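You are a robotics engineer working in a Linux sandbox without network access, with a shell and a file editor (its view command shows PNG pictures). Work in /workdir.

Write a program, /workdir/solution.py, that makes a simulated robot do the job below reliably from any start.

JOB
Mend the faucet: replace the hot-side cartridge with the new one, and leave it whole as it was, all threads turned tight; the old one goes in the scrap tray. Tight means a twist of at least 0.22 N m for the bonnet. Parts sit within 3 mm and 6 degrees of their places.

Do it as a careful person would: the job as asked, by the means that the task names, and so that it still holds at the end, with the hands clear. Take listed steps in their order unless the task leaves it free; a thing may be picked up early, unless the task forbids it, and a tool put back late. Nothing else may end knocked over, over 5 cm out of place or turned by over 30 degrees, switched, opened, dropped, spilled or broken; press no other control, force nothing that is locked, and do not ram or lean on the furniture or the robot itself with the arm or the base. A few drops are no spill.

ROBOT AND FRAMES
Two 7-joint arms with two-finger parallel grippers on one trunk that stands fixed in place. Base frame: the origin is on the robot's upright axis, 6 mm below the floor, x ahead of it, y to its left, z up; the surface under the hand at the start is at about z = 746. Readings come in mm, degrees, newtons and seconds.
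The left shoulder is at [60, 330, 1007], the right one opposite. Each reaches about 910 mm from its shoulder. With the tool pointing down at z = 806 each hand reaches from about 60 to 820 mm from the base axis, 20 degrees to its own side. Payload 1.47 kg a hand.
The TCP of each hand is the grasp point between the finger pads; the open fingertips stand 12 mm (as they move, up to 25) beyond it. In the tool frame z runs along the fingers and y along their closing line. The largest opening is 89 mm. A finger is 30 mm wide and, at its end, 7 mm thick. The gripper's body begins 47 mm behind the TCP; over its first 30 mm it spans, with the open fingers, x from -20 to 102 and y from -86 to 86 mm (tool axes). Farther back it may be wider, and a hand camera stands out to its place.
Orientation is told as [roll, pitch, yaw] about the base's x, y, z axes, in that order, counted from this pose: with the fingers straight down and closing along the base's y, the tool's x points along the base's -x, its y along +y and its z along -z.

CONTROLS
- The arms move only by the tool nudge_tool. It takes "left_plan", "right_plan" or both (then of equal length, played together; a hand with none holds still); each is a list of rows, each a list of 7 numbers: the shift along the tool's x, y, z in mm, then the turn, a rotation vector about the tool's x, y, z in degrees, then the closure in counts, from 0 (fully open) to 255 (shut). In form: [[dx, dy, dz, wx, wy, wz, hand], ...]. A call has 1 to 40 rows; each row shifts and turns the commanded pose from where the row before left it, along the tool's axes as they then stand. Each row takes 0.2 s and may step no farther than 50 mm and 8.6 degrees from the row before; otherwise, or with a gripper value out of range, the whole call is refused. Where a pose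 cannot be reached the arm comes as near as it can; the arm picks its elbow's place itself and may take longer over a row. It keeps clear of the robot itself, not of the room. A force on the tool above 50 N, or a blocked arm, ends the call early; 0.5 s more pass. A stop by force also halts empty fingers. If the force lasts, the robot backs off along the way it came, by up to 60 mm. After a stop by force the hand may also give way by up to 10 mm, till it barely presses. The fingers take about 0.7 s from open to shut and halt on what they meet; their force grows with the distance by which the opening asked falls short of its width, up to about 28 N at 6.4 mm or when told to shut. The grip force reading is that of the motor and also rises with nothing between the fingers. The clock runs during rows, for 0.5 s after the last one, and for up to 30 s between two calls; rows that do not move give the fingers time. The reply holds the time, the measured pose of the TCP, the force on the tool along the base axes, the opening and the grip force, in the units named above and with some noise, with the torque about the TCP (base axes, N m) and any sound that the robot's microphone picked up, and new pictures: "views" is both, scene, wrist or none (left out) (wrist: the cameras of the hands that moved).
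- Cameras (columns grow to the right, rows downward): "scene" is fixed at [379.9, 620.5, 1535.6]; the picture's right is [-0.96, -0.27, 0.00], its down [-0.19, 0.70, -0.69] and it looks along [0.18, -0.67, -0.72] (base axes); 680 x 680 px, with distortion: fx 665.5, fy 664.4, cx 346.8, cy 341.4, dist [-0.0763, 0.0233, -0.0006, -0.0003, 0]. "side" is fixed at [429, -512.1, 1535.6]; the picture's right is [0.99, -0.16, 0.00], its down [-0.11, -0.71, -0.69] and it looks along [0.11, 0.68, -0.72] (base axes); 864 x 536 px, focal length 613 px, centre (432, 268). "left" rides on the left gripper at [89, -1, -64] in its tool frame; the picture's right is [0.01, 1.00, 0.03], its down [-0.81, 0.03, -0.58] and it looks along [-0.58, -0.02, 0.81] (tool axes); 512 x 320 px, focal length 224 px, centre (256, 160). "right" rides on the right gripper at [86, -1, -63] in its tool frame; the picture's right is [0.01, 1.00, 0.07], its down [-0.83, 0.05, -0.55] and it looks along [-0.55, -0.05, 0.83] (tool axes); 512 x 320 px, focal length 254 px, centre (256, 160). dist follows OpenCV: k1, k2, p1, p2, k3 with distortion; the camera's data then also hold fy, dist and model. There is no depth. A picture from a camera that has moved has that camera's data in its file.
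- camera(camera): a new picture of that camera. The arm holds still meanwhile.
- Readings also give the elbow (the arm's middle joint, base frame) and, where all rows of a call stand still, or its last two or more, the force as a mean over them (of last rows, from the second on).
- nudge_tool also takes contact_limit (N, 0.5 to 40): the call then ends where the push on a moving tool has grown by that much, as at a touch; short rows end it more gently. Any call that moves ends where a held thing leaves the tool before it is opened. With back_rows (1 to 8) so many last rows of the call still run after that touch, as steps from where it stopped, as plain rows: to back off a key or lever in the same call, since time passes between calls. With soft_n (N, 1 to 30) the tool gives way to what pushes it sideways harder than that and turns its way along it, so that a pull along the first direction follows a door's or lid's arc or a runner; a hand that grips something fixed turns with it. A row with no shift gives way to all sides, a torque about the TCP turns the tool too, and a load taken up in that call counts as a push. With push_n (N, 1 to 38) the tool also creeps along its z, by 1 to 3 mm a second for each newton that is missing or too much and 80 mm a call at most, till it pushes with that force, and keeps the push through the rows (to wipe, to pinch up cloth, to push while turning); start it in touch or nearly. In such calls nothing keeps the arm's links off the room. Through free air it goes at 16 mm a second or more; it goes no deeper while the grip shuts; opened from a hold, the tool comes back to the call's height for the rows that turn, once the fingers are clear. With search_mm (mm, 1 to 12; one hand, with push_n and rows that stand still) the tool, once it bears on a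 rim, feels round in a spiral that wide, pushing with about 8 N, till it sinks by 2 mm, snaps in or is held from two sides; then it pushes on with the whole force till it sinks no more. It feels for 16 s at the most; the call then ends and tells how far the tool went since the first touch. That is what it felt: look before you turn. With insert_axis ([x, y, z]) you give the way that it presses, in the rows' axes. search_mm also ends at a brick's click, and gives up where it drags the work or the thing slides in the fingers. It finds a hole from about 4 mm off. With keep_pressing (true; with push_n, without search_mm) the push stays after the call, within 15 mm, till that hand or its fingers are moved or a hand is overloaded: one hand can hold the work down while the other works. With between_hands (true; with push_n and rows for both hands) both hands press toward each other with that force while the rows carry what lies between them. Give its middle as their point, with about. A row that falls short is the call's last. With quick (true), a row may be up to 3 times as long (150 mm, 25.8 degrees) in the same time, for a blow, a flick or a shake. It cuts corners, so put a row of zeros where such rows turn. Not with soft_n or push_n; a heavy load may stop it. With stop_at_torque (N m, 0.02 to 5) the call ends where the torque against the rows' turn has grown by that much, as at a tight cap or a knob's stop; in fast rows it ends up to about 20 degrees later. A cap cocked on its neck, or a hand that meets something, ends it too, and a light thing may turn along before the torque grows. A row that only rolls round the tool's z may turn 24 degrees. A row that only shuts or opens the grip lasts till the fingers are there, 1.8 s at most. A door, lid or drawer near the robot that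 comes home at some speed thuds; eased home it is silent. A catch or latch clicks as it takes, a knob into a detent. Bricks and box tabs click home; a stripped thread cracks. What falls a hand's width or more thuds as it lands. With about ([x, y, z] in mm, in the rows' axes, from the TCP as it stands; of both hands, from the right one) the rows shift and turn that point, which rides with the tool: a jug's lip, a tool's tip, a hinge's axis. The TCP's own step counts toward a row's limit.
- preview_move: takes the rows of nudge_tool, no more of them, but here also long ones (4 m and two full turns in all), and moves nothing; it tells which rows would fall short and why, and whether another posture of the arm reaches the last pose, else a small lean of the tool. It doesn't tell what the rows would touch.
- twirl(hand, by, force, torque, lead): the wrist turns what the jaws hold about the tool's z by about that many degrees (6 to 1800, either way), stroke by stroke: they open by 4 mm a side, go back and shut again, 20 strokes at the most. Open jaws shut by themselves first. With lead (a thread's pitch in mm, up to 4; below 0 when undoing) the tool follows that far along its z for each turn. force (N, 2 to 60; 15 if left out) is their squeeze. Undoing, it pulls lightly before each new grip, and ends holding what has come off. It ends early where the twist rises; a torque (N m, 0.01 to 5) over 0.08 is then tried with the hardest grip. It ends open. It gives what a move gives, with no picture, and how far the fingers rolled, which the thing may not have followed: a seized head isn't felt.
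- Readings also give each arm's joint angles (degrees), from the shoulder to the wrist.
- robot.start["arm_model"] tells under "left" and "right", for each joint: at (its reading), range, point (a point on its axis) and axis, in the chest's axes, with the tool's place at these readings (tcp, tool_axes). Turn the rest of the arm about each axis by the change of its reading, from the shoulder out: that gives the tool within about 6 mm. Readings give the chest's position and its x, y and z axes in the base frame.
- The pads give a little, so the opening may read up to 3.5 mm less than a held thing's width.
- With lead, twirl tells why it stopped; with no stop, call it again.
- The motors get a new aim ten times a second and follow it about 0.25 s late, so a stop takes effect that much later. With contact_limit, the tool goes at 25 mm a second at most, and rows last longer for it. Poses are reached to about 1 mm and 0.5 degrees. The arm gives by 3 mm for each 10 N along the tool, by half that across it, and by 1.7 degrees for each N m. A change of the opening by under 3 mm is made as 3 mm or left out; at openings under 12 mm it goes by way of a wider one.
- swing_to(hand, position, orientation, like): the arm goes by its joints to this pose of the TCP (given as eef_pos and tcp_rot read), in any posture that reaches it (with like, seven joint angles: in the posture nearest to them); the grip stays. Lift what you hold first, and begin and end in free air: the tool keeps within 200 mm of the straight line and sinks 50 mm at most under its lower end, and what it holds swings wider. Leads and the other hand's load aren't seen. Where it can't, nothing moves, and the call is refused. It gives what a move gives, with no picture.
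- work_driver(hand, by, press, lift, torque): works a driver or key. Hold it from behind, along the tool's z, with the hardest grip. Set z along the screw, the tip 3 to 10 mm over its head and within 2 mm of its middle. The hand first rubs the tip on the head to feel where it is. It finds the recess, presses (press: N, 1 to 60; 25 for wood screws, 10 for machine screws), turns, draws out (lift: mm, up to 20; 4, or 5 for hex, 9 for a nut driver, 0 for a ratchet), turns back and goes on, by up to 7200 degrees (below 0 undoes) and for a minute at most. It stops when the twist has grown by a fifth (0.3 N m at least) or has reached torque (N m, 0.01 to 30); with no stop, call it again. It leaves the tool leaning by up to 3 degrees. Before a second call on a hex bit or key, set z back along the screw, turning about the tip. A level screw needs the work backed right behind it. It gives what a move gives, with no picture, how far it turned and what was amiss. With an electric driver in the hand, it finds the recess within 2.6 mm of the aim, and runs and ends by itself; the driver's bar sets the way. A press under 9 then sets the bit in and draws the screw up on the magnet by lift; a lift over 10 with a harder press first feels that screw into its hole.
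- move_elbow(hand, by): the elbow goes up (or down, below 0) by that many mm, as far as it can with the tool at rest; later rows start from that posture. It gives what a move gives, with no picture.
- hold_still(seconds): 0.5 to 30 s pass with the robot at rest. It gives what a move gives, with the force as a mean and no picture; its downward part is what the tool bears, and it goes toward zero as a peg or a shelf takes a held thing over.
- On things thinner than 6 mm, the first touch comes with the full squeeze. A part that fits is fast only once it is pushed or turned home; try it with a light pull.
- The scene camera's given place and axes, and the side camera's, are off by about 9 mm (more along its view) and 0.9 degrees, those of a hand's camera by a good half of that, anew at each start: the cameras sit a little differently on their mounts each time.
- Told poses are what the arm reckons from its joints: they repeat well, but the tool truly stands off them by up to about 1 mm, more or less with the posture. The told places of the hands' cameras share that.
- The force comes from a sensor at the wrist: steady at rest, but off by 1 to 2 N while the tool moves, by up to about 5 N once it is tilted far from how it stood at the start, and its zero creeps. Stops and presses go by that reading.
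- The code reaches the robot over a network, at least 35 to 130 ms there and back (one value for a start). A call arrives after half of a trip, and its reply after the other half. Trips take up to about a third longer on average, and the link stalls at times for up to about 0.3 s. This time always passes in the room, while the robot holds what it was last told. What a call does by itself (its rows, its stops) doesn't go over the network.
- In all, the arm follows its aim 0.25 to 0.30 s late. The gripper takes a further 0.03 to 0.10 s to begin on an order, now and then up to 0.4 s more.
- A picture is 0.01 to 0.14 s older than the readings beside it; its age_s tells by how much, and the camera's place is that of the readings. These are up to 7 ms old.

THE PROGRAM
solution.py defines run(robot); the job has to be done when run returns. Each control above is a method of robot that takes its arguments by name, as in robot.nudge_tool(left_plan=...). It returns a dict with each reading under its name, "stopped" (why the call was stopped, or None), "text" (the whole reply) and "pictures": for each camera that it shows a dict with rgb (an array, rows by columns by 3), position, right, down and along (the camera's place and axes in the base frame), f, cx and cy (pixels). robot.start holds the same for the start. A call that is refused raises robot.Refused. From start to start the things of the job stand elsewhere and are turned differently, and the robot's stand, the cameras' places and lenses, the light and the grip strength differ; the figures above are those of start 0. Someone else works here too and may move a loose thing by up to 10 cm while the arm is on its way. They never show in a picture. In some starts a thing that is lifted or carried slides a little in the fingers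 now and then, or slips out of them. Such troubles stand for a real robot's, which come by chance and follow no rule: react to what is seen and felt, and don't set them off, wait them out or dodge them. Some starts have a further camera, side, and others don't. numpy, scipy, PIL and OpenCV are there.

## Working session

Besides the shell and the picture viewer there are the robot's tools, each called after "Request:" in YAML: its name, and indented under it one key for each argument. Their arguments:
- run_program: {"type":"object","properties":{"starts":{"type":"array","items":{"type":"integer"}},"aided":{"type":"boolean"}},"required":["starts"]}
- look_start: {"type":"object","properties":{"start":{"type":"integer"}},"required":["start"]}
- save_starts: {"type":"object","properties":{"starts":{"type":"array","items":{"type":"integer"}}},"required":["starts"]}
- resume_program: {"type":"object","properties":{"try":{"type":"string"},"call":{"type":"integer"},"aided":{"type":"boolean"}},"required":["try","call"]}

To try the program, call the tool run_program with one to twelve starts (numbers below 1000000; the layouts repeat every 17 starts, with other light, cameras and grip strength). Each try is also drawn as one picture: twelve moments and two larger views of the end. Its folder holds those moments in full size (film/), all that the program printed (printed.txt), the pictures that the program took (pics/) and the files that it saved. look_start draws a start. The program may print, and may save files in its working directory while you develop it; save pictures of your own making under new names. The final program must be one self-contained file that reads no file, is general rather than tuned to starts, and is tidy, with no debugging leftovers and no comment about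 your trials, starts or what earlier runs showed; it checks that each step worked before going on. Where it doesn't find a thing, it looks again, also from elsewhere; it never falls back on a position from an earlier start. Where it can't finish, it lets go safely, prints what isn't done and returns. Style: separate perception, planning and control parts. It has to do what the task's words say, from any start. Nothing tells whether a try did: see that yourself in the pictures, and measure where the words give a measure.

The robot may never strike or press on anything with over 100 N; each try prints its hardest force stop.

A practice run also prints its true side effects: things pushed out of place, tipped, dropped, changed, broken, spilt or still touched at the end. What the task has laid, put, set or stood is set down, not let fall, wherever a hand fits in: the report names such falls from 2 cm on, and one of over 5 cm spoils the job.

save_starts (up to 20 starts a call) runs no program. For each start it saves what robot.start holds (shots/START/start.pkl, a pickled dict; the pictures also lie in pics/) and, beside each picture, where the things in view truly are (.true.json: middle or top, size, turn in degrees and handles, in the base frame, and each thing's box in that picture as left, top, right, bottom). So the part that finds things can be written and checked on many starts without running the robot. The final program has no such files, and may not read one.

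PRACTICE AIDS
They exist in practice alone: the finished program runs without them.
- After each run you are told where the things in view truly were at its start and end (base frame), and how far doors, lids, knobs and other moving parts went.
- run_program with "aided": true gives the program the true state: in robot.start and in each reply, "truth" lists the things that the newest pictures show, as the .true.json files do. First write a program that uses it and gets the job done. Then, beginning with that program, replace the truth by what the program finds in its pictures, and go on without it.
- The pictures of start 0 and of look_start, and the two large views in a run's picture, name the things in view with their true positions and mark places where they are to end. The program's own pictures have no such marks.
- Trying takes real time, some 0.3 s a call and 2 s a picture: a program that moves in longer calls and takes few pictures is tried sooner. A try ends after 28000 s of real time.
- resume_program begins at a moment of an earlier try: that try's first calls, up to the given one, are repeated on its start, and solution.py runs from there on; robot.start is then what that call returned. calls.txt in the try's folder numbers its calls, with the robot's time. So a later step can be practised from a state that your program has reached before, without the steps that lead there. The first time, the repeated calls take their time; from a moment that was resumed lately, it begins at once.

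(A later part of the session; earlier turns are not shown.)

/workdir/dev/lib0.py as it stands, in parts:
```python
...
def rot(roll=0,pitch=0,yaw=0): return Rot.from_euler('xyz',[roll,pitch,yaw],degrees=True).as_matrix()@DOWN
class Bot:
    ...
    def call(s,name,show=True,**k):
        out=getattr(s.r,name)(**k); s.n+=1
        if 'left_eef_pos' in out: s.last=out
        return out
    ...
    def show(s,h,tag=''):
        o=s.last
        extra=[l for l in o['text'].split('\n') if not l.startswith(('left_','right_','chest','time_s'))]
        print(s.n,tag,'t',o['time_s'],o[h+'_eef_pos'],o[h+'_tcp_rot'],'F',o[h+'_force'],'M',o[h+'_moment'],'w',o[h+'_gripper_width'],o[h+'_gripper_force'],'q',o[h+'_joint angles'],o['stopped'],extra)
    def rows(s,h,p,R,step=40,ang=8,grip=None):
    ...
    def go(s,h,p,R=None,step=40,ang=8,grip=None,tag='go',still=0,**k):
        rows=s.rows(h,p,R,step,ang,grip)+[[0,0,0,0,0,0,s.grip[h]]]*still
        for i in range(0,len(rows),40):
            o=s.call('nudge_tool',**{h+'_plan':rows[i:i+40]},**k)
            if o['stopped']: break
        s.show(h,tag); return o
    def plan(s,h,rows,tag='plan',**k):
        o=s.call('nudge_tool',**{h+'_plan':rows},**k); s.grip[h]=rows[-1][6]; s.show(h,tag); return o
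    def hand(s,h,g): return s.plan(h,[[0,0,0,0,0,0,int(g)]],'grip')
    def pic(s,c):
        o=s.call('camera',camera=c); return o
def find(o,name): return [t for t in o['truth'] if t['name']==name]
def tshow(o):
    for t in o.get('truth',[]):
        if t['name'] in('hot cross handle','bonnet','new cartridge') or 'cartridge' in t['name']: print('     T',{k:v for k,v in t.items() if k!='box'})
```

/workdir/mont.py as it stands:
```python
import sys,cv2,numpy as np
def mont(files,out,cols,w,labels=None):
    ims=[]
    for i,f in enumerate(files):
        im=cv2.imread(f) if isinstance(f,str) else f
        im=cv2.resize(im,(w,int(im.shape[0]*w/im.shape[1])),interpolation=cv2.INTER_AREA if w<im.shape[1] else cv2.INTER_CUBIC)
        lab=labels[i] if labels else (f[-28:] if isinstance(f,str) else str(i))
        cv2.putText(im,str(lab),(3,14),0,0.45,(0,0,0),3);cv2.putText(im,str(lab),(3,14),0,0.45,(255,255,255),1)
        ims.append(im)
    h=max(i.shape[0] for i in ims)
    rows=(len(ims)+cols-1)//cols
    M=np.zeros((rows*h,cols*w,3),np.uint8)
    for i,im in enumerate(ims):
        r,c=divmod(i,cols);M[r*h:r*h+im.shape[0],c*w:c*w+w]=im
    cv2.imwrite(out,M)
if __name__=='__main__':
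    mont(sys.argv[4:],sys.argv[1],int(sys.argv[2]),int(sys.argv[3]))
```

View /workdir/my/m.png

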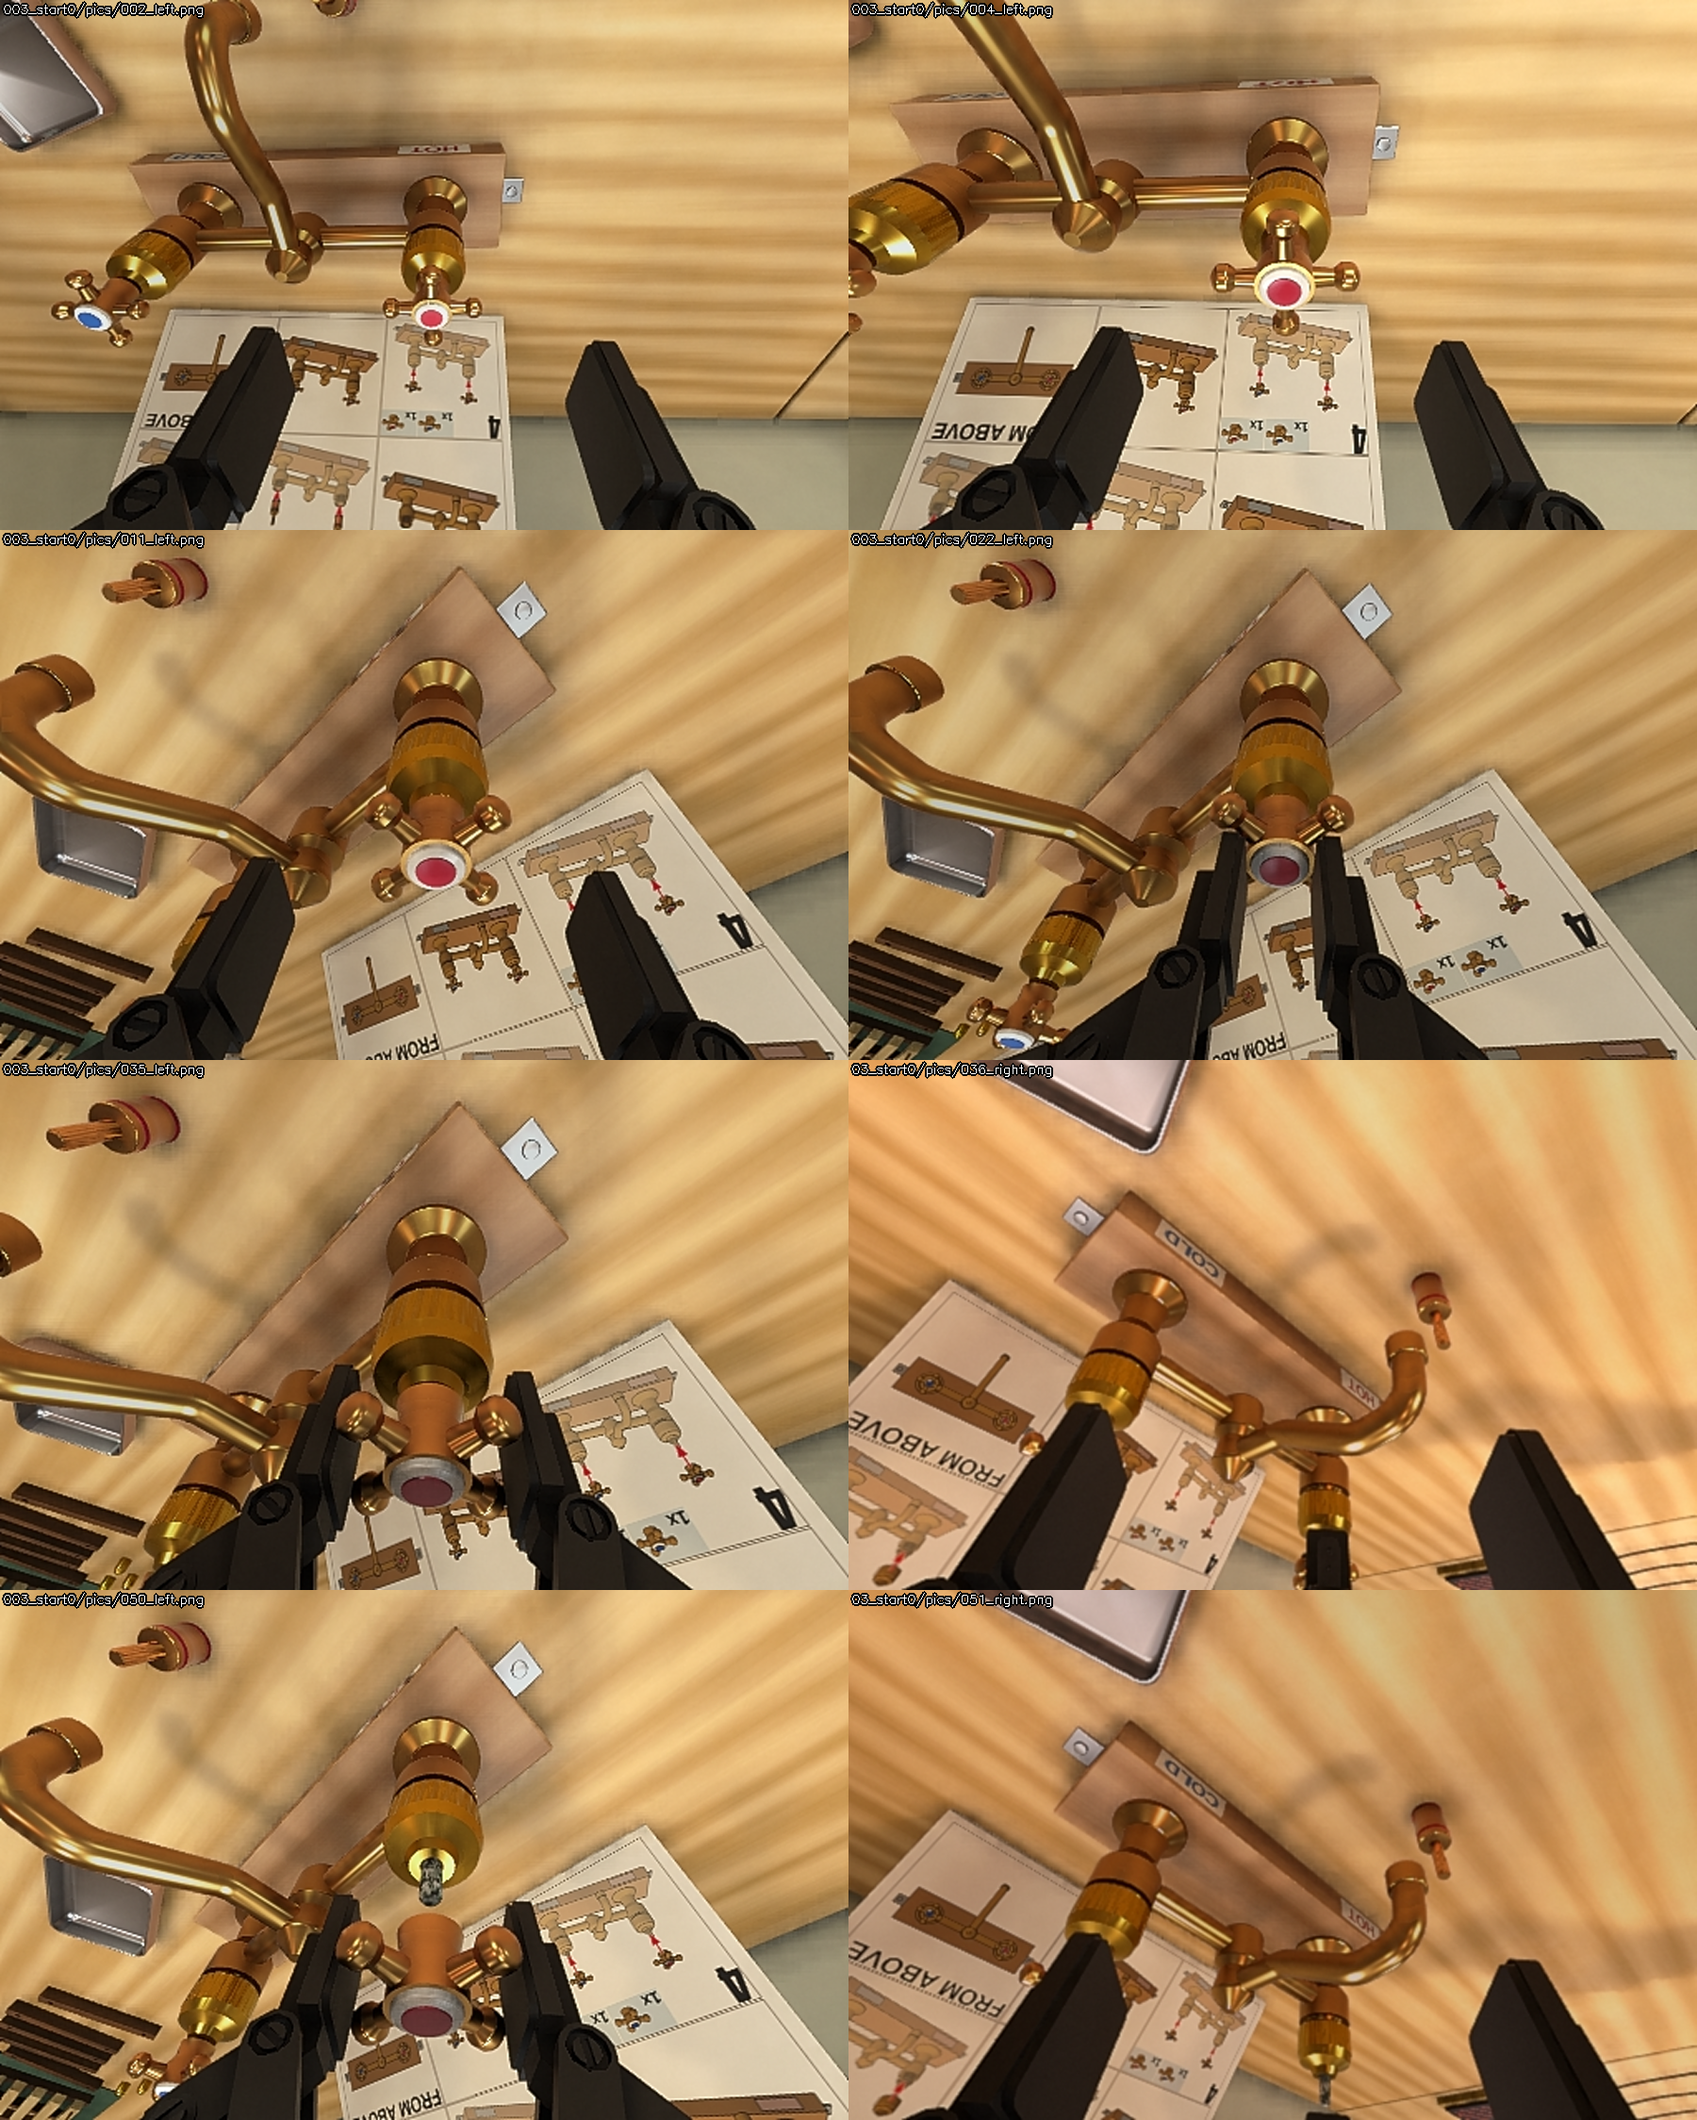

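View /workdir/runs/003_start0/film.png

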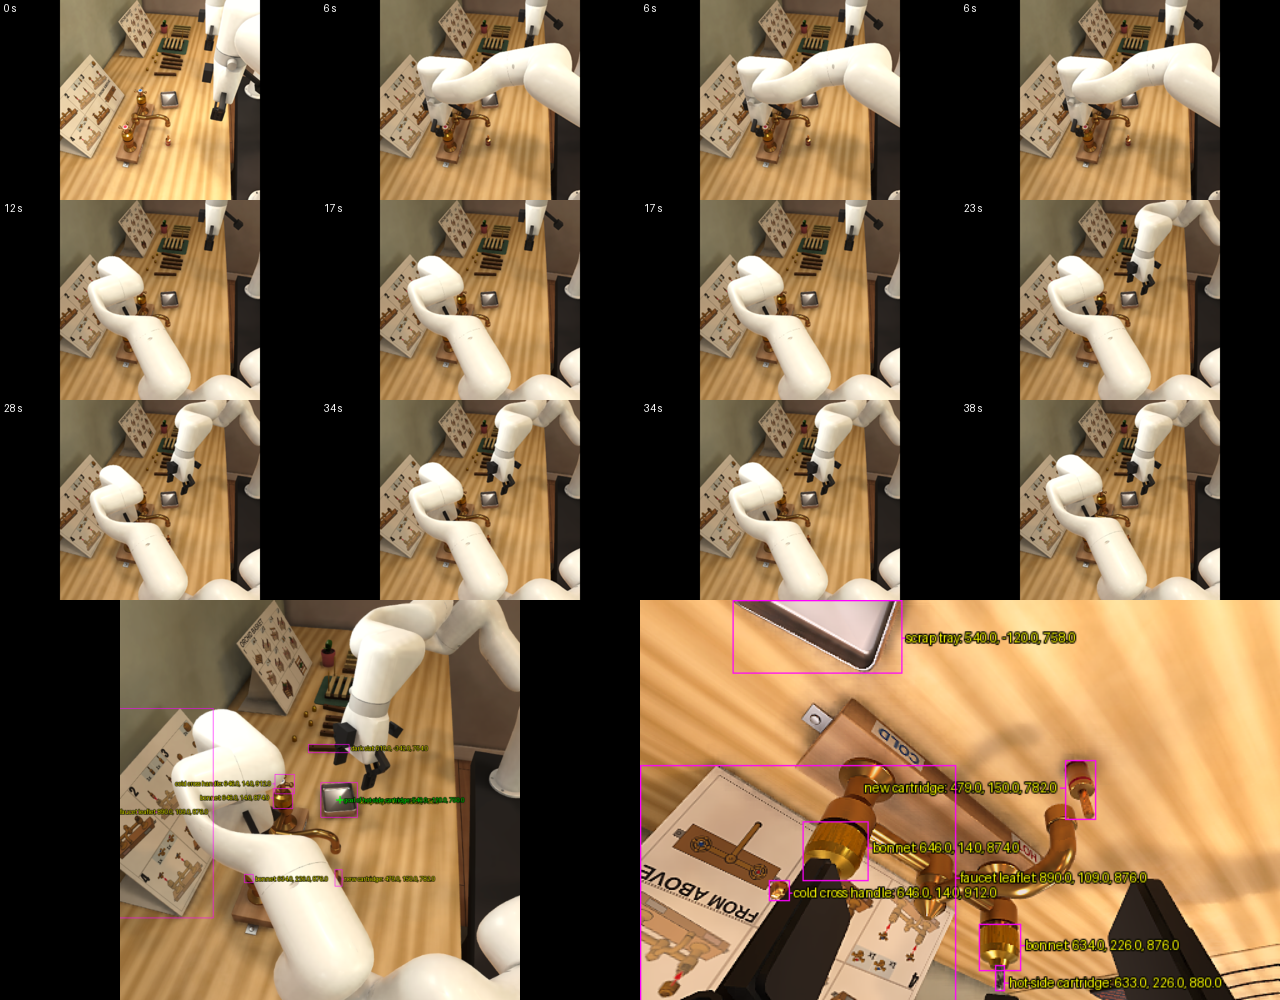

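```bash
cd /workdir && python3 - <<'E'
s=open('dev/lib0.py').read()
s=s.replace("""if not l.startswith(('left_','right_','chest','time_s'))]""","""if not l.startswith(('left_','right_','chest','time_s')) and 'joints allow' not in l]""")
s=s.replace("""        if t['name'] in('hot cross handle','bonnet','new cartridge') or 'cartridge' in t['name']: print('     T',{k:v for k,v in t.items() if k!='box'})""","""        if t['name'] in('hot cross handle','bonnet','new cartridge') or 'cartridge' in t['name']: print('   T',t['name'],t['centre'],t['yaw'],t['tilt'],t['foot_top_z'],end='')
    print()""")
s=s.replace("'q',o[h+'_joint angles'],","'q',[int(x) for x in o[h+'_joint angles']],")
open('dev/lib0.py','w').write(s)
E
cat > dev/e2.py <<'E'
def run(robot):
    b=Bot(robot); L='left'
    H=np.array([633.7,226,912.])
    b.go(L,H+[0,0,60],rot(yaw=48)); b.pic(L)
    b.go(L,H+[0,0,8],rot(yaw=48),step=15)
    b.hand(L,255)
    b.plan(L,[[0,0,-4,0,0,0,255]]*12)
    b.go(L,[520,380,960]); b.go(L,[520,380,790])
    b.go(L,[520,380,755],contact_limit=3,step=2,still=2); 
    b.hand(L,60); tshow(b.pic(L))
    b.go(L,[520,380,830]); tshow(b.pic(L))
    b.go(L,[520,380,960],grip=0)
    b.go(L,H+[0,0,50],rot(yaw=48)); tshow(b.pic(L))
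    b.go(L,H+[0,0,50],rot(yaw=180)); tshow(b.pic(L))
    b.go(L,[*H[:2],882],step=15); tshow(b.pic(L))
    for i in range(6):
        o=b.call('twirl',hand=L,by=-360,lead=-2.5,force=28); b.show(L,'twirl'); tshow(b.pic(L))
        if o['left_gripper_force']>5: break
    b.grip[L]=255
    b.plan(L,[[0,0,-4,0,0,0,255]]*20); tshow(b.pic(L))
E
cat dev/lib0.py dev/e2.py > solution.py
```

```text
(no output)
```

Request:
run_program:
  starts: [0]
  aided: true

```text
start 0: the program ran to its end; ended at 113 s after 27 calls; force stops 0; side effects: tap bonnet hot is still touched; picture: runs/004_start0/film.png
truly, at the start (base frame, mm): new cartridge middle [479.0, 150.0, 782.0], turned 15.0 degrees; bonnet middle [634.0, 226.0, 876.0], turned -137.0 degrees; hot cross handle middle [634.0, 226.0, 912.0], turned -87.0 degrees; bonnet middle [646.0, 14.0, 874.0], turned -87.0 degrees; cold cross handle middle [646.0, 14.0, 912.0], turned -87.0 degrees; scrap dish top [540.0, -120.0, 750.0], turned -70.0 degrees; scrap tray middle [540.0, -120.0, 758.0], turned -70.0 degrees
truly, at the end (base frame, mm): new cartridge middle [479.0, 150.0, 782.0], turned 15.0 degrees; bonnet middle [634.0, 226.0, 967.0], turned 44.0 degrees; hot cross handle middle [520.0, 380.0, 761.0], turned -87.0 degrees; bonnet middle [646.0, 14.0, 874.0], turned -87.0 degrees; cold cross handle middle [646.0, 14.0, 912.0], turned -87.0 degrees; hot-side cartridge middle [633.0, 225.0, 879.0], turned -87.0 degrees; scrap dish top [540.0, -120.0, 750.0], turned -70.0 degrees; faucet leaflet middle [890.0, 109.0, 876.0], turned -89.0 degrees; scrap tray middle [540.0, -120.0, 758.0], turned -70.0 degrees
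, 916.0]
18 go t 29.8 [633.4, 226.5, 881.0] [0.1, 0.0, 179.9] F [0.2, -0.2, -0.4] M [0.04, 0.05, 0.01] w 88.3 0.1 q [55, 41, -59, 94, 38, 66, -13] None []
   T new cartridge [479.0, 150.0, 782.0] 15.0 0 [746.0, 817.0]   T bonnet [634.0, 226.0, 876.0] -137.0 0 [857.0, 895.0]   T hot cross handle [520.0, 380.0, 761.0] -87.0 0 [746.0, 775.0]   T bonnet [646.0, 14.0, 874.0] -87.0 0 [855.0, 893.0]   T hot-side cartridge [633.0, 225.0, 880.0] -87.0 0 [845.0, 916.0]
20 twirl t 55.5 [633.4, 226.5, 883.7] [0.1, -0.2, -0.4] F [0.4, -0.2, 0.0] M [0.04, 0.06, 0.01] w 66.0 0.0 q [61, 49, -70, 93, 48, 72, 161] None ['fingers rolled: -360.0', 'strokes: 3']
   T new cartridge [479.0, 150.0, 782.0] 15.0 0 [746.0, 817.0]   T bonnet [634.0, 226.0, 878.0] -136.0 0 [859.0, 897.0]   T hot cross handle [520.0, 380.0, 761.0] -87.0 0 [746.0, 775.0]   T bonnet [646.0, 14.0, 874.0] -87.0 0 [855.0, 893.0]   T hot-side cartridge [633.0, 225.0, 878.0] -87.0 0 [843.0, 914.0]
22 twirl t 90.7 [633.9, 226.5, 885.8] [0.0, 0.2, -0.2] F [0.2, -0.4, -0.1] M [0.05, 0.03, 0.0] w 64.8 0.0 q [53, 39, -55, 93, 34, 66, 168] None ['fingers rolled: -360.0', 'strokes: 3']
   T new cartridge [479.0, 150.0, 782.0] 15.0 0 [746.0, 817.0]   T bonnet [634.0, 226.0, 880.0] -136.0 0 [861.0, 899.0]   T hot cross handle [520.0, 380.0, 761.0] -87.0 0 [746.0, 775.0]   T bonnet [646.0, 14.0, 874.0] -87.0 0 [855.0, 893.0]   T hot-side cartridge [633.0, 225.0, 879.0] -87.0 0 [843.0, 914.0]
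24 twirl t 108.5 [634.2, 225.9, 891.8] [-0.2, 0.1, -0.2] F [0.1, 0.0, -1.5] M [0.0, 0.02, 0.0] w 43.2 27.9 q [49, 35, -49, 94, 29, 64, 171] it has come off its thread and is still held ['fingers rolled: -180.0', 'strokes: 2', 'stopped: it has come off its thread and is still held']
   T new cartridge [479.0, 150.0, 782.0] 15.0 0 [746.0, 817.0]   T bonnet [634.0, 225.0, 886.0] 44.0 0 [867.0, 905.0]   T hot cross handle [520.0, 380.0, 761.0] -87.0 0 [746.0, 775.0]   T bonnet [646.0, 14.0, 874.0] -87.0 0 [855.0, 893.0]   T hot-side cartridge [633.0, 225.0, 878.0] -87.0 0 [843.0, 914.0]
26 plan t 113.2 [634.0, 226.5, 972.0] [-0.2, 0.1, -0.2] F [0.2, -0.1, -2.0] M [0.03, 0.04, 0.01] w 43.2 28.6 q [49, 31, -51, 86, 25, 75, 174] None []
   T new cartridge [479.0, 150.0, 782.0] 15.0 0 [746.0, 817.0]   T bonnet [634.0, 226.0, 967.0] 44.0 0 [948.0, 986.0]   T hot cross handle [520.0, 380.0, 761.0] -87.0 0 [746.0, 775.0]   T bonnet [646.0, 14.0, 874.0] -87.0 0 [855.0, 893.0]   T hot-side cartridge [633.0, 225.0, 879.0] -87.0 0 [843.0, 914.0]
```

```bash
cd /workdir && d=$(ls -d runs/*|tail -1); cat $d/printed.txt | cut -c1-600; tail -5 $d/calls.txt | cut -c1-200; ls $d/pics | grep png
```

```text
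1 go t 3.2 [633.8, 226.4, 972.8] [0.0, 0.0, 48.1] F [0.1, -0.2, -0.1] M [0.03, 0.03, 0.01] w 88.8 0.1 q [42, 27, -41, 86, 18, 73, -133] None []
3 go t 4.8 [633.5, 225.9, 919.8] [0.0, 0.0, 48.1] F [0.3, 0.0, 0.0] M [0.0, 0.05, 0.01] w 88.8 0.1 q [42, 29, -39, 92, 20, 65, -134] None []
4 grip t 7.4 [633.4, 226.5, 920.5] [0.0, 0.0, 48.0] F [-1.6, 1.7, 2.4] M [0.02, 0.08, -0.03] w 46.3 27.0 q [42, 29, -39, 92, 20, 65, -134] None []
5 plan t 10.4 [633.8, 226.2, 967.5] [0.0, 0.0, 48.0] F [0.1, 0.2, -1.2] M [-0.03, 0.02, 0.0] w 46.3 27.4 q [41, 26, -39, 87, 17, 72, -132] None ['heard: pop']
6 go t 12.8 [520.7, 379.6, 960.1] [0.0, 0.1, 48.0] F [0.4, 0.0, -0.7] M [0.01, 0.06, 0.0] w 46.3 27.2 q [43, -1, -48, 118, 0, 61, -137] None []
7 go t 14.4 [519.5, 380.4, 790.0] [0.0, 0.0, 48.0] F [0.0, -0.6, -1.0] M [0.08, 0.01, -0.01] w 46.3 26.7 q [35, 20, -41, 129, 23, 37, -155] None []
8 go t 17.7 [520.3, 380.0, 769.9] [0.0, 0.0, 48.0] F [0.3, 0.0, 0.2] M [0.02, 0.09, 0.0] w 46.3 27.4 q [35, 24, -40, 129, 27, 35, -158] stopped in row 13 (left hand): the force on the tool changed by as much as was asked; the commanded pose now lies on the row's line, as far along as the tool got ["stopped in row 13 (left hand): the force on the tool changed by as much as was asked; the commanded pose now lies on the row's line, as far along as the tool got"]
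9 grip t 19.5 [520.3, 380.0, 769.9] [0.0, 0.0, 48.0] F [0.3, 0.0, 0.1] M [0.0, 0.05, 0.0] w 67.7 0.0 q [35, 24, -40, 129, 27, 35, -158] None []
   T new cartridge [479.0, 150.0, 782.0] 15.0 0 [746.0, 817.0]   T bonnet [634.0, 226.0, 876.0] -137.0 0 [857.0, 895.0]   T hot cross handle [520.0, 380.0, 761.0] -87.0 0 [746.0, 775.0]   T bonnet [646.0, 14.0, 874.0] -87.0 0 [855.0, 893.0]
11 go t 20.6 [518.4, 380.1, 829.7] [0.0, 0.0, 47.9] F [0.4, -0.2, 0.0] M [0.02, 0.09, -0.01] w 67.7 0.2 q [40, 14, -47, 128, 16, 42, -150] None []
   T new cartridge [479.0, 150.0, 782.0] 15.0 0 [746.0, 817.0]   T bonnet [634.0, 226.0, 876.0] -137.0 0 [857.0, 895.0]   T hot cross handle [520.0, 380.0, 761.0] -87.0 0 [746.0, 775.0]   T bonnet [646.0, 14.0, 874.0] -87.0 0 [855.0, 893.0]
13 go t 22.1 [520.0, 380.2, 961.0] [-0.1, -0.1, 48.0] F [0.2, -0.3, -0.2] M [0.04, 0.04, -0.01] w 88.3 0.1 q [43, -1, -49, 119, -1, 61, -137] None []
14 go t 23.8 [633.8, 226.0, 960.3] [0.1, 0.0, 48.1] F [0.3, 0.1, 0.5] M [0.01, 0.04, 0.0] w 88.3 0.1 q [42, 27, -40, 88, 18, 71, -133] None []
   T new cartridge [479.0, 150.0, 782.0] 15.0 0 [746.0, 817.0]   T bonnet [634.0, 226.0, 876.0] -137.0 0 [857.0, 895.0]   T hot cross handle [520.0, 380.0, 761.0] -87.0 0 [746.0, 775.0]   T bonnet [646.0, 14.0, 874.0] -87.0 0 [855.0, 893.0]   T hot-side cartridge [633.0, 225.0, 880.0] -87.0 0 [845.0, 916.0]
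16 go t 27.9 [634.3, 225.6, 962.8] [0.1, 0.1, -180.0] F [0.3, -0.3, -0.2] M [0.05, 0.05, 0.0] w 88.3 0.1 q [56, 37, -63, 86, 34, 76, -10] None []
   T new cartridge [479.0, 150.0, 782.0] 15.0 0 [746.0, 817.0]   T bonnet [634.0, 226.0, 876.0] -137.0 0 [857.0, 895.0]   T hot cross handle [520.0, 380.0, 761.0] -87.0 0 [746.0, 775.0]   T bonnet [646.0, 14.0, 874.0] -87.0 0 [855.0, 893.0]   T hot-side cartridge [633.0, 225.0, 880.0] -87.0 0 [845.0, 916.0]
18 go t 29.8 [633.4, 226.5, 881.0] [0.1, 0.0, 179.9] F [0.2, -0.2, -0.4] M [0.04, 0.05, 0.01] w 88.3 0.1 q [55, 41, -59, 94, 38, 66, -13] None []
   T new cartridge [479.0, 150.0, 782.0] 15.0 0 [746.0, 817.0]   T bonnet [634.0, 226.0, 876.0] -137.0 0 [857.0, 895.0]   T hot cross handle [520.0, 380.0, 761.0] -87.0 0 [746.0, 775.0]   T bonnet [646.0, 14.0, 874.0] -87.0 0 [855.0, 893.0]   T hot-side cartridge [633.0, 225.0, 880.0] -87.0 0 [845.0, 916.0]
20 twirl t 55.5 [633.4, 226.5, 883.7] [0.1, -0.2, -0.4] F [0.4, -0.2, 0.0] M [0.04, 0.06, 0.01] w 66.0 0.0 q [61, 49, -70, 93, 48, 72, 161] None ['fingers rolled: -360.0', 'strokes: 3']
   T new cartridge [479.0, 150.0, 782.0] 15.0 0 [746.0, 817.0]   T bonnet [634.0, 226.0, 878.0] -136.0 0 [859.0, 897.0]   T hot cross handle [520.0, 380.0, 761.0] -87.0 0 [746.0, 775.0]   T bonnet [646.0, 14.0, 874.0] -87.0 0 [855.0, 893.0]   T hot-side cartridge [633.0, 225.0, 878.0] -87.0 0 [843.0, 914.0]
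22 twirl t 90.7 [633.9, 226.5, 885.8] [0.0, 0.2, -0.2] F [0.2, -0.4, -0.1] M [0.05, 0.03, 0.0] w 64.8 0.0 q [53, 39, -55, 93, 34, 66, 168] None ['fingers rolled: -360.0', 'strokes: 3']
   T new cartridge [479.0, 150.0, 782.0] 15.0 0 [746.0, 817.0]   T bonnet [634.0, 226.0, 880.0] -136.0 0 [861.0, 899.0]   T hot cross handle [520.0, 380.0, 761.0] -87.0 0 [746.0, 775.0]   T bonnet [646.0, 14.0, 874.0] -87.0 0 [855.0, 893.0]   T hot-side cartridge [633.0, 225.0, 879.0] -87.0 0 [843.0, 914.0]
24 twirl t 108.5 [634.2, 225.9, 891.8] [-0.2, 0.1, -0.2] F [0.1, 0.0, -1.5] M [0.0, 0.02, 0.0] w 43.2 27.9 q [49, 35, -49, 94, 29, 64, 171] it has come off its thread and is still held ['fingers rolled: -180.0', 'strokes: 2', 'stopped: it has come off its thread and is still held']
   T new cartridge [479.0, 150.0, 782.0] 15.0 0 [746.0, 817.0]   T bonnet [634.0, 225.0, 886.0] 44.0 0 [867.0, 905.0]   T hot cross handle [520.0, 380.0, 761.0] -87.0 0 [746.0, 775.0]   T bonnet [646.0, 14.0, 874.0] -87.0 0 [855.0, 893.0]   T hot-side cartridge [633.0, 225.0, 878.0] -87.0 0 [843.0, 914.0]
26 plan t 113.2 [634.0, 226.5, 972.0] [-0.2, 0.1, -0.2] F [0.2, -0.1, -2.0] M [0.03, 0.04, 0.01] w 43.2 28.6 q [49, 31, -51, 86, 25, 75, 174] None []
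   T new cartridge [479.0, 150.0, 782.0] 15.0 0 [746.0, 817.0]   T bonnet [634.0, 226.0, 967.0] 44.0 0 [948.0, 986.0]   T hot cross handle [520.0, 380.0, 761.0] -87.0 0 [746.0, 775.0]   T bonnet [646.0, 14.0, 874.0] -87.0 0 [855.0, 893.0]   T hot-side cartridge [633.0, 225.0, 879.0] -87.0 0 [843.0, 914.0]
23 90.8 s camera
24 108.5 s twirl
25 108.6 s camera
26 113.2 s nudge_tool
27 113.3 s camera
000_left.png
000_right.png
000_scene.png
000_side.png
002_left.png
013_left.png
015_left.png
018_left.png
021_left.png
023_left.png
026_left.png
029_left.png
032_left.png
034_left.png
```

```bash
cd /workdir && python3 - <<'E'
s=open('dev/lib0.py').read()
s=s.replace("and 'joints allow' not in l]","and 'joints allow' not in l and not l.startswith('stopped')]").replace("o['stopped'],extra)","(o['stopped'] or '')[:110],extra)")
s=s.replace("def tshow(o):","def tshow(o,only=None):").replace("        if t['name'] in('hot","        if only and not any(k in t['name'] for k in only): continue\n        if t['name'] in('hot")
open('dev/lib0.py','w').write(s)
E
cat > dev/e3.py <<'E'
def run(robot):
    b=Bot(robot); L='left'; b.grip[L]=255
    H=np.array([633.7,226,912.])
    b.go(L,[600,380,972],rot(yaw=200)); b.go(L,[600,380,900],rot(yaw=60)); b.go(L,[600,380,790])
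    b.go(L,[600,380,755],contact_limit=4,step=2,still=2); 
    b.hand(L,60); 
    b.go(L,[600,380,830]); tshow(b.pic(L),['bonnet'])
    b.go(L,[600,380,960],grip=0)
    b.go(L,H+[0,0,40],rot(yaw=48)); tshow(b.pic(L),['cartridge'])
    b.go(L,H+[0,0,0],grip=170,step=10); b.pic(L)
    b.hand(L,255); b.pic(L)
    for i in range(5):
        b.plan(L,[[0,0,-2,0,0,0,255]]+[[0,0,0,0,0,0,255]]*2)
    b.plan(L,[[0,0,-4,0,0,0,255]]*12); tshow(b.pic(L),['cartridge'])
    b.go(L,[480,280,972]); b.go(L,[480,280,830])
    b.go(L,[480,280,805],contact_limit=3,step=2,still=2); b.hand(L,100); tshow(b.pic(L),['cartridge'])
    b.go(L,[480,280,972],grip=0)
    b.go(L,H+[0,0,0],rot(yaw=48)); b.pic(L)
    b.go(L,H+[30,33,20],rot(yaw=48)); b.pic(L)
    b.go(L,H+[40,0,20],rot(yaw=5,pitch=20)); b.pic(L)
    b.go(L,H+[0,0,100],rot(yaw=48))
    N=np.array([479,150,817.])
    b.go(L,N+[0,0,200],rot(yaw=5)); b.pic(L)
    b.go(L,N+[-20,0,100],rot(yaw=5),grip=150,contact_limit=5); b.pic(L)
    b.go(L,N+[-20,0,30],rot(yaw=5),contact_limit=5); b.pic(L)
    b.go(L,N+[0,0,-5],rot(yaw=5),contact_limit=5); b.pic(L); b.pic('side'); b.pic('scene')
E
cat dev/lib0.py dev/e3.py > solution.py
```

```text
(no output)
```

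Request:
resume_program:
  try: "004_start0"
  call: 27
  aided: true

```text
start 0: the program ran to its end; ended at 172 s after 44 calls; force stops 0; side effects: the hand isn't clear of tap hot; picture: runs/005_start0/film.png
truly, at the start (base frame, mm): new cartridge middle [479.0, 150.0, 782.0], turned 15.0 degrees; bonnet middle [634.0, 226.0, 876.0], turned -137.0 degrees; hot cross handle middle [634.0, 226.0, 912.0], turned -87.0 degrees; bonnet middle [646.0, 14.0, 874.0], turned -87.0 degrees; cold cross handle middle [646.0, 14.0, 912.0], turned -87.0 degrees; scrap dish top [540.0, -120.0, 750.0], turned -70.0 degrees; scrap tray middle [540.0, -120.0, 758.0], turned -70.0 degrees
truly, at the end (base frame, mm): new cartridge middle [479.0, 150.0, 782.0], turned 15.0 degrees; bonnet middle [600.0, 379.0, 765.0], turned 105.0 degrees; hot cross handle middle [520.0, 380.0, 761.0], turned -87.0 degrees; bonnet middle [646.0, 14.0, 874.0], turned -87.0 degrees; cold cross handle middle [646.0, 14.0, 912.0], turned -87.0 degrees; hot-side cartridge middle [481.0, 279.0, 782.0], turned -88.0 degrees; scrap dish top [540.0, -120.0, 750.0], turned -70.0 degrees; scrap tray middle [540.0, -120.0, 758.0], turned -70.0 degrees; faucet leaflet middle [890.0, 109.0, 876.0], turned -89.0 degrees
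, 0.01] w 7.9 27.7 q [16, 21, -7, 87, 3, 70, -123]  []
   T new cartridge [479.0, 150.0, 782.0] 15.0 0 [746.0, 817.0]   T hot-side cartridge [634.0, 224.0, 937.0] -87.0 0 [902.0, 973.0]
22 go t 146.8 [479.9, 280.7, 971.5] [-0.3, -0.1, 47.9] F [0.5, -0.2, -0.9] M [0.04, 0.1, 0.01] w 7.9 28.1 q [15, -9, -8, 126, -1, 62, -124]  []
23 go t 148.2 [480.3, 279.4, 829.9] [-0.3, 0.0, 47.9] F [0.3, -0.1, -0.9] M [0.04, 0.07, 0.01] w 7.9 27.6 q [15, 3, -8, 137, 1, 38, -126]  []
24 go t 150.9 [480.0, 279.4, 814.9] [-0.3, -0.1, 47.8] F [-0.1, -0.1, 0.5] M [0.05, 0.02, 0.01] w 7.9 28.1 q [14, 5, -8, 138, 1, 35, -126] stopped in row 10 (left hand): the force on the tool changed by as much as was asked; the commanded pose now l []
25 grip t 152.1 [480.0, 279.4, 814.9] [-0.3, -0.1, 47.8] F [0.0, -0.2, 0.4] M [0.05, 0.01, 0.01] w 54.5 0.2 q [14, 5, -8, 138, 1, 35, -126]  []
   T new cartridge [479.0, 150.0, 782.0] 15.0 0 [746.0, 817.0]   T hot-side cartridge [481.0, 279.0, 782.0] -88.0 0 [746.0, 817.0]
27 go t 153.6 [479.9, 280.3, 971.8] [-0.4, -0.1, 47.8] F [0.1, -0.1, -0.3] M [0.04, 0.02, 0.01] w 88.3 0.1 q [14, -9, -7, 126, -1, 62, -124]  []
28 go t 155.3 [634.4, 226.3, 911.2] [0.3, 0.3, 47.9] F [0.2, 0.1, 0.1] M [0.01, 0.04, 0.01] w 88.3 0.0 q [14, 24, -5, 93, 2, 62, -123]  []
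30 go t 156.4 [663.1, 258.7, 932.9] [-0.1, -0.2, 48.3] F [0.1, -0.5, 0.1] M [0.08, 0.02, 0.01] w 88.3 0.0 q [11, 28, -6, 84, 3, 67, -126]  []
32 go t 158.3 [672.0, 228.8, 931.7] [0.7, 18.3, 8.6] F [0.1, -0.6, -0.2] M [0.1, 0.03, -0.03] w 88.3 0.1 q [6, 62, 2, 24, 2, 110, -162]  ['left hand out of reach, approached as far as the arm can: row 6 (row 6: the arm is stretched; short by 3.0 mm and 4.0 degrees)']
34 go t 160.3 [632.5, 225.7, 1011.5] [0.0, 0.0, 48.2] F [0.2, -0.1, -0.1] M [0.04, 0.05, 0.01] w 88.3 0.1 q [13, 21, -3, 82, 1, 76, -122]  []
35 go t 162.1 [479.4, 150.5, 1017.5] [-0.2, -0.3, 4.6] F [0.5, 0.1, 0.2] M [0.01, 0.09, 0.02] w 88.3 0.1 q [18, -4, 4, 113, 0, 70, -152]  []
37 go t 167.0 [458.6, 150.6, 916.6] [0.0, 0.2, 5.2] F [0.2, 0.0, 0.2] M [0.0, 0.04, 0.02] w 36.5 0.1 q [18, -2, 5, 128, 0, 54, -150]  []
39 go t 170.4 [459.1, 150.0, 847.1] [0.1, 0.2, 5.2] F [0.2, -0.4, 0.0] M [0.07, 0.05, 0.01] w 36.5 0.1 q [18, 4, 5, 133, 0, 42, -150]  []
41 go t 172.1 [466.2, 150.1, 835.5] [0.0, 0.1, 5.2] F [0.2, -0.3, 0.0] M [0.06, 0.05, 0.01] w 36.5 0.1 q [18, 6, 5, 132, 0, 40, -150] stopped in row 2 (left hand): the force on the tool changed by as much as was asked; the commanded pose now li []
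```

```bash
cd /workdir && d=$(ls -d runs/*|tail -1); echo $d; cat $d/printed.txt | cut -c1-300 | head -30;  ls $d/pics | grep png | tr '\n' ' '
```

```text
runs/005_start0
1 go t 118.0 [599.8, 379.8, 971.8] [0.0, -0.1, -160.1] F [0.2, -0.3, -1.7] M [0.06, 0.04, 0.01] w 43.2 28.3 q [21, 15, -30, 98, 8, 67, 8]  []
2 go t 122.2 [600.4, 380.1, 899.3] [0.1, 0.0, 60.0] F [-0.1, -0.2, -1.7] M [0.03, -0.01, 0.01] w 43.2 28.3 q [6, 18, -13, 105, 4, 56, -128]  []
3 go t 123.4 [600.7, 380.1, 791.3] [-0.1, -0.1, 60.1] F [0.3, -0.3, -1.4] M [0.04, 0.06, 0.0] w 43.2 28.1 q [7, 28, -13, 110, 9, 41, -131]  []
4 go t 126.1 [600.0, 379.9, 775.2] [0.1, 0.0, 60.1] F [0.1, 0.0, -1.7] M [0.01, 0.03, 0.02] w 43.2 28.0 q [6, 29, -12, 111, 9, 40, -131] stopped in row 10 (left hand): the force on the tool changed by as much as was asked; the commanded pose now l []
5 grip t 127.3 [600.1, 379.9, 775.4] [0.0, 0.0, 60.1] F [0.2, -0.2, -0.1] M [0.03, 0.05, 0.01] w 67.9 0.1 q [6, 29, -12, 111, 9, 40, -131]  []
6 go t 128.3 [599.3, 380.2, 829.3] [0.1, -0.1, 60.1] F [-0.3, -0.2, -0.1] M [0.04, -0.01, 0.02] w 67.9 0.0 q [7, 23, -13, 110, 7, 46, -130]  []
   T bonnet [600.0, 379.0, 765.0] 105.0 0 [746.0, 784.0]   T bonnet [646.0, 14.0, 874.0] -87.0 0 [855.0, 893.0]
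8 go t 129.9 [599.8, 380.4, 960.5] [0.1, -0.1, 60.2] F [0.2, -0.4, 0.0] M [0.08, 0.02, 0.0] w 88.8 0.0 q [7, 14, -13, 100, 3, 65, -127]  []
9 go t 132.1 [633.5, 226.9, 952.0] [-0.2, -0.3, 48.0] F [0.3, -0.3, 0.0] M [0.06, 0.06, 0.02] w 88.8 0.1 q [17, 22, -8, 90, 3, 67, -123]  []
   T new cartridge [479.0, 150.0, 782.0] 15.0 0 [746.0, 817.0]   T hot-side cartridge [633.0, 225.0, 879.0] -87.0 0 [843.0, 914.0]
11 go t 134.6 [634.6, 224.7, 912.2] [0.0, 0.1, 48.1] F [0.2, -0.2, -0.1] M [0.04, 0.04, 0.01] w 30.0 0.1 q [16, 24, -7, 93, 3, 62, -124]  []
13 grip t 135.8 [634.3, 225.5, 911.7] [0.2, 0.0, 48.1] F [-0.8, 2.1, -0.1] M [0.13, 0.11, 0.01] w 7.9 27.1 q [17, 24, -8, 93, 3, 62, -123]  []
15 plan t 137.1 [634.3, 225.5, 911.7] [0.3, 0.0, 48.1] F [1.0, 2.2, -5.8] M [0.16, 0.07, 0.01] w 7.9 28.3 q [17, 24, -8, 93, 3, 62, -123]  []
16 plan t 138.3 [634.4, 225.6, 915.9] [0.2, -0.1, 48.1] F [-0.8, 2.6, -3.0] M [0.2, 0.13, 0.02] w 7.9 27.8 q [17, 24, -8, 93, 3, 62, -123]  []
17 plan t 139.6 [634.4, 225.6, 915.9] [0.2, -0.1, 48.1] F [0.4, 2.4, -6.2] M [0.18, 0.02, 0.03] w 7.9 27.7 q [17, 24, -8, 93, 3, 62, -123]  []
18 plan t 140.8 [634.3, 225.6, 916.1] [0.2, -0.1, 48.1] F [1.4, 2.1, -8.7] M [0.17, -0.02, 0.02] w 7.9 27.8 q [17, 24, -8, 93, 3, 62, -123]  []
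19 plan t 142.0 [634.2, 225.7, 920.6] [0.2, -0.1, 48.1] F [-0.5, 2.5, -5.6] M [0.18, 0.03, 0.02] w 7.9 27.6 q [17, 24, -8, 92, 3, 63, -123]  []
20 plan t 145.1 [633.8, 224.8, 970.7] [-0.3, -0.1, 47.9] F [0.1, -0.2, -1.0] M [0.04, 0.01, 0.01] w 7.9 27.7 q [16, 21, -7, 87, 3, 70, -123]  []
   T new cartridge [479.0, 150.0, 782.0] 15.0 0 [746.0, 817.0]   T hot-side cartridge [634.0, 224.0, 937.0] -87.0 0 [902.0, 973.0]
22 go t 146.8 [479.9, 280.7, 971.5] [-0.3, -0.1, 47.9] F [0.5, -0.2, -0.9] M [0.04, 0.1, 0.01] w 7.9 28.1 q [15, -9, -8, 126, -1, 62, -124]  []
23 go t 148.2 [480.3, 279.4, 829.9] [-0.3, 0.0, 47.9] F [0.3, -0.1, -0.9] M [0.04, 0.07, 0.01] w 7.9 27.6 q [15, 3, -8, 137, 1, 38, -126]  []
24 go t 150.9 [480.0, 279.4, 814.9] [-0.3, -0.1, 47.8] F [-0.1, -0.1, 0.5] M [0.05, 0.02, 0.01] w 7.9 28.1 q [14, 5, -8, 138, 1, 35, -126] stopped in row 10 (left hand): the force on the tool changed by as much as was asked; the commanded pose now l []
25 grip t 152.1 [480.0, 279.4, 814.9] [-0.3, -0.1, 47.8] F [0.0, -0.2, 0.4] M [0.05, 0.01, 0.01] w 54.5 0.2 q [14, 5, -8, 138, 1, 35, -126]  []
   T new cartridge [479.0, 150.0, 782.0] 15.0 0 [746.0, 817.0]   T hot-side cartridge [481.0, 279.0, 782.0] -88.0 0 [746.0, 817.0]
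27 go t 153.6 [479.9, 280.3, 971.8] [-0.4, -0.1, 47.8] F [0.1, -0.1, -0.3] M [0.04, 0.02, 0.01] w 88.3 0.1 q [14, -9, -7, 126, -1, 62, -124]  []
28 go t 155.3 [634.4, 226.3, 911.2] [0.3, 0.3, 47.9] F [0.2, 0.1, 0.1] M [0.01, 0.04, 0.01] w 88.3 0.0 q [14, 24, -5, 93, 2, 62, -123]  []
30 go t 156.4 [663.1, 258.7, 932.9] [-0.1, -0.2, 48.3] F [0.1, -0.5, 0.1] M [0.08, 0.02, 0.01] w 88.3 0.0 q [11, 28, -6, 84, 3, 67, -126]  []
32 go t 158.3 [672.0, 228.8, 931.7] [0.7, 18.3, 8.6] F [0.1, -0.6, -0.2] M [0.1, 0.03, -0.03] w 88.3 0.1 q [6, 62, 2, 24, 2, 110, -162]  ['left hand out of reach, approached as far as the arm can: row 6 (row 6: the arm is stretched; short by 3.0 mm and 4.0 degrees)']
34 go t 160.3 [632.5, 225.7, 1011.5] [0.0, 0.0, 48.2] F [0.2, -0.1, -0.1] M [0.04, 0.05, 0.01] w 88.3 0.1 q [13, 21, -3, 82, 1, 76, -122]  []
35 go t 162.1 [479.4, 150.5, 1017.5] [-0.2, -0.3, 4.6] F [0.5, 0.1, 0.2] M [0.01, 0.09, 0.02] w 88.3 0.1 q [18, -4, 4, 113, 0, 70, -152]  []
035_left.png 044_left.png 047_left.png 050_left.png 052_left.png 060_left.png 066_left.png 069_left.png 071_left.png 073_left.png 077_left.png 079_left.png 082_left.png 084_left.png 085_side.png 086_scene.png 
```

```bash
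cd /workdir && python3 mont.py my/m.png 2 768 runs/005_start0/pics/{035_left,044_left,047_left,052_left,060_left,071_left,082_left,086_scene}.png; python3 -c "
import cv2,mont
P='runs/005_start0/pics/'
f=[P+x+'.png' for x in '035_left,044_left,047_left,052_left,060_left,071_left,082_left'.split(',')]
mont.mont(f+[cv2.imread(P+'086_scene.png')[300:560,100:516]],'my/m.png',2,768)"
```

```text
(no output)
```

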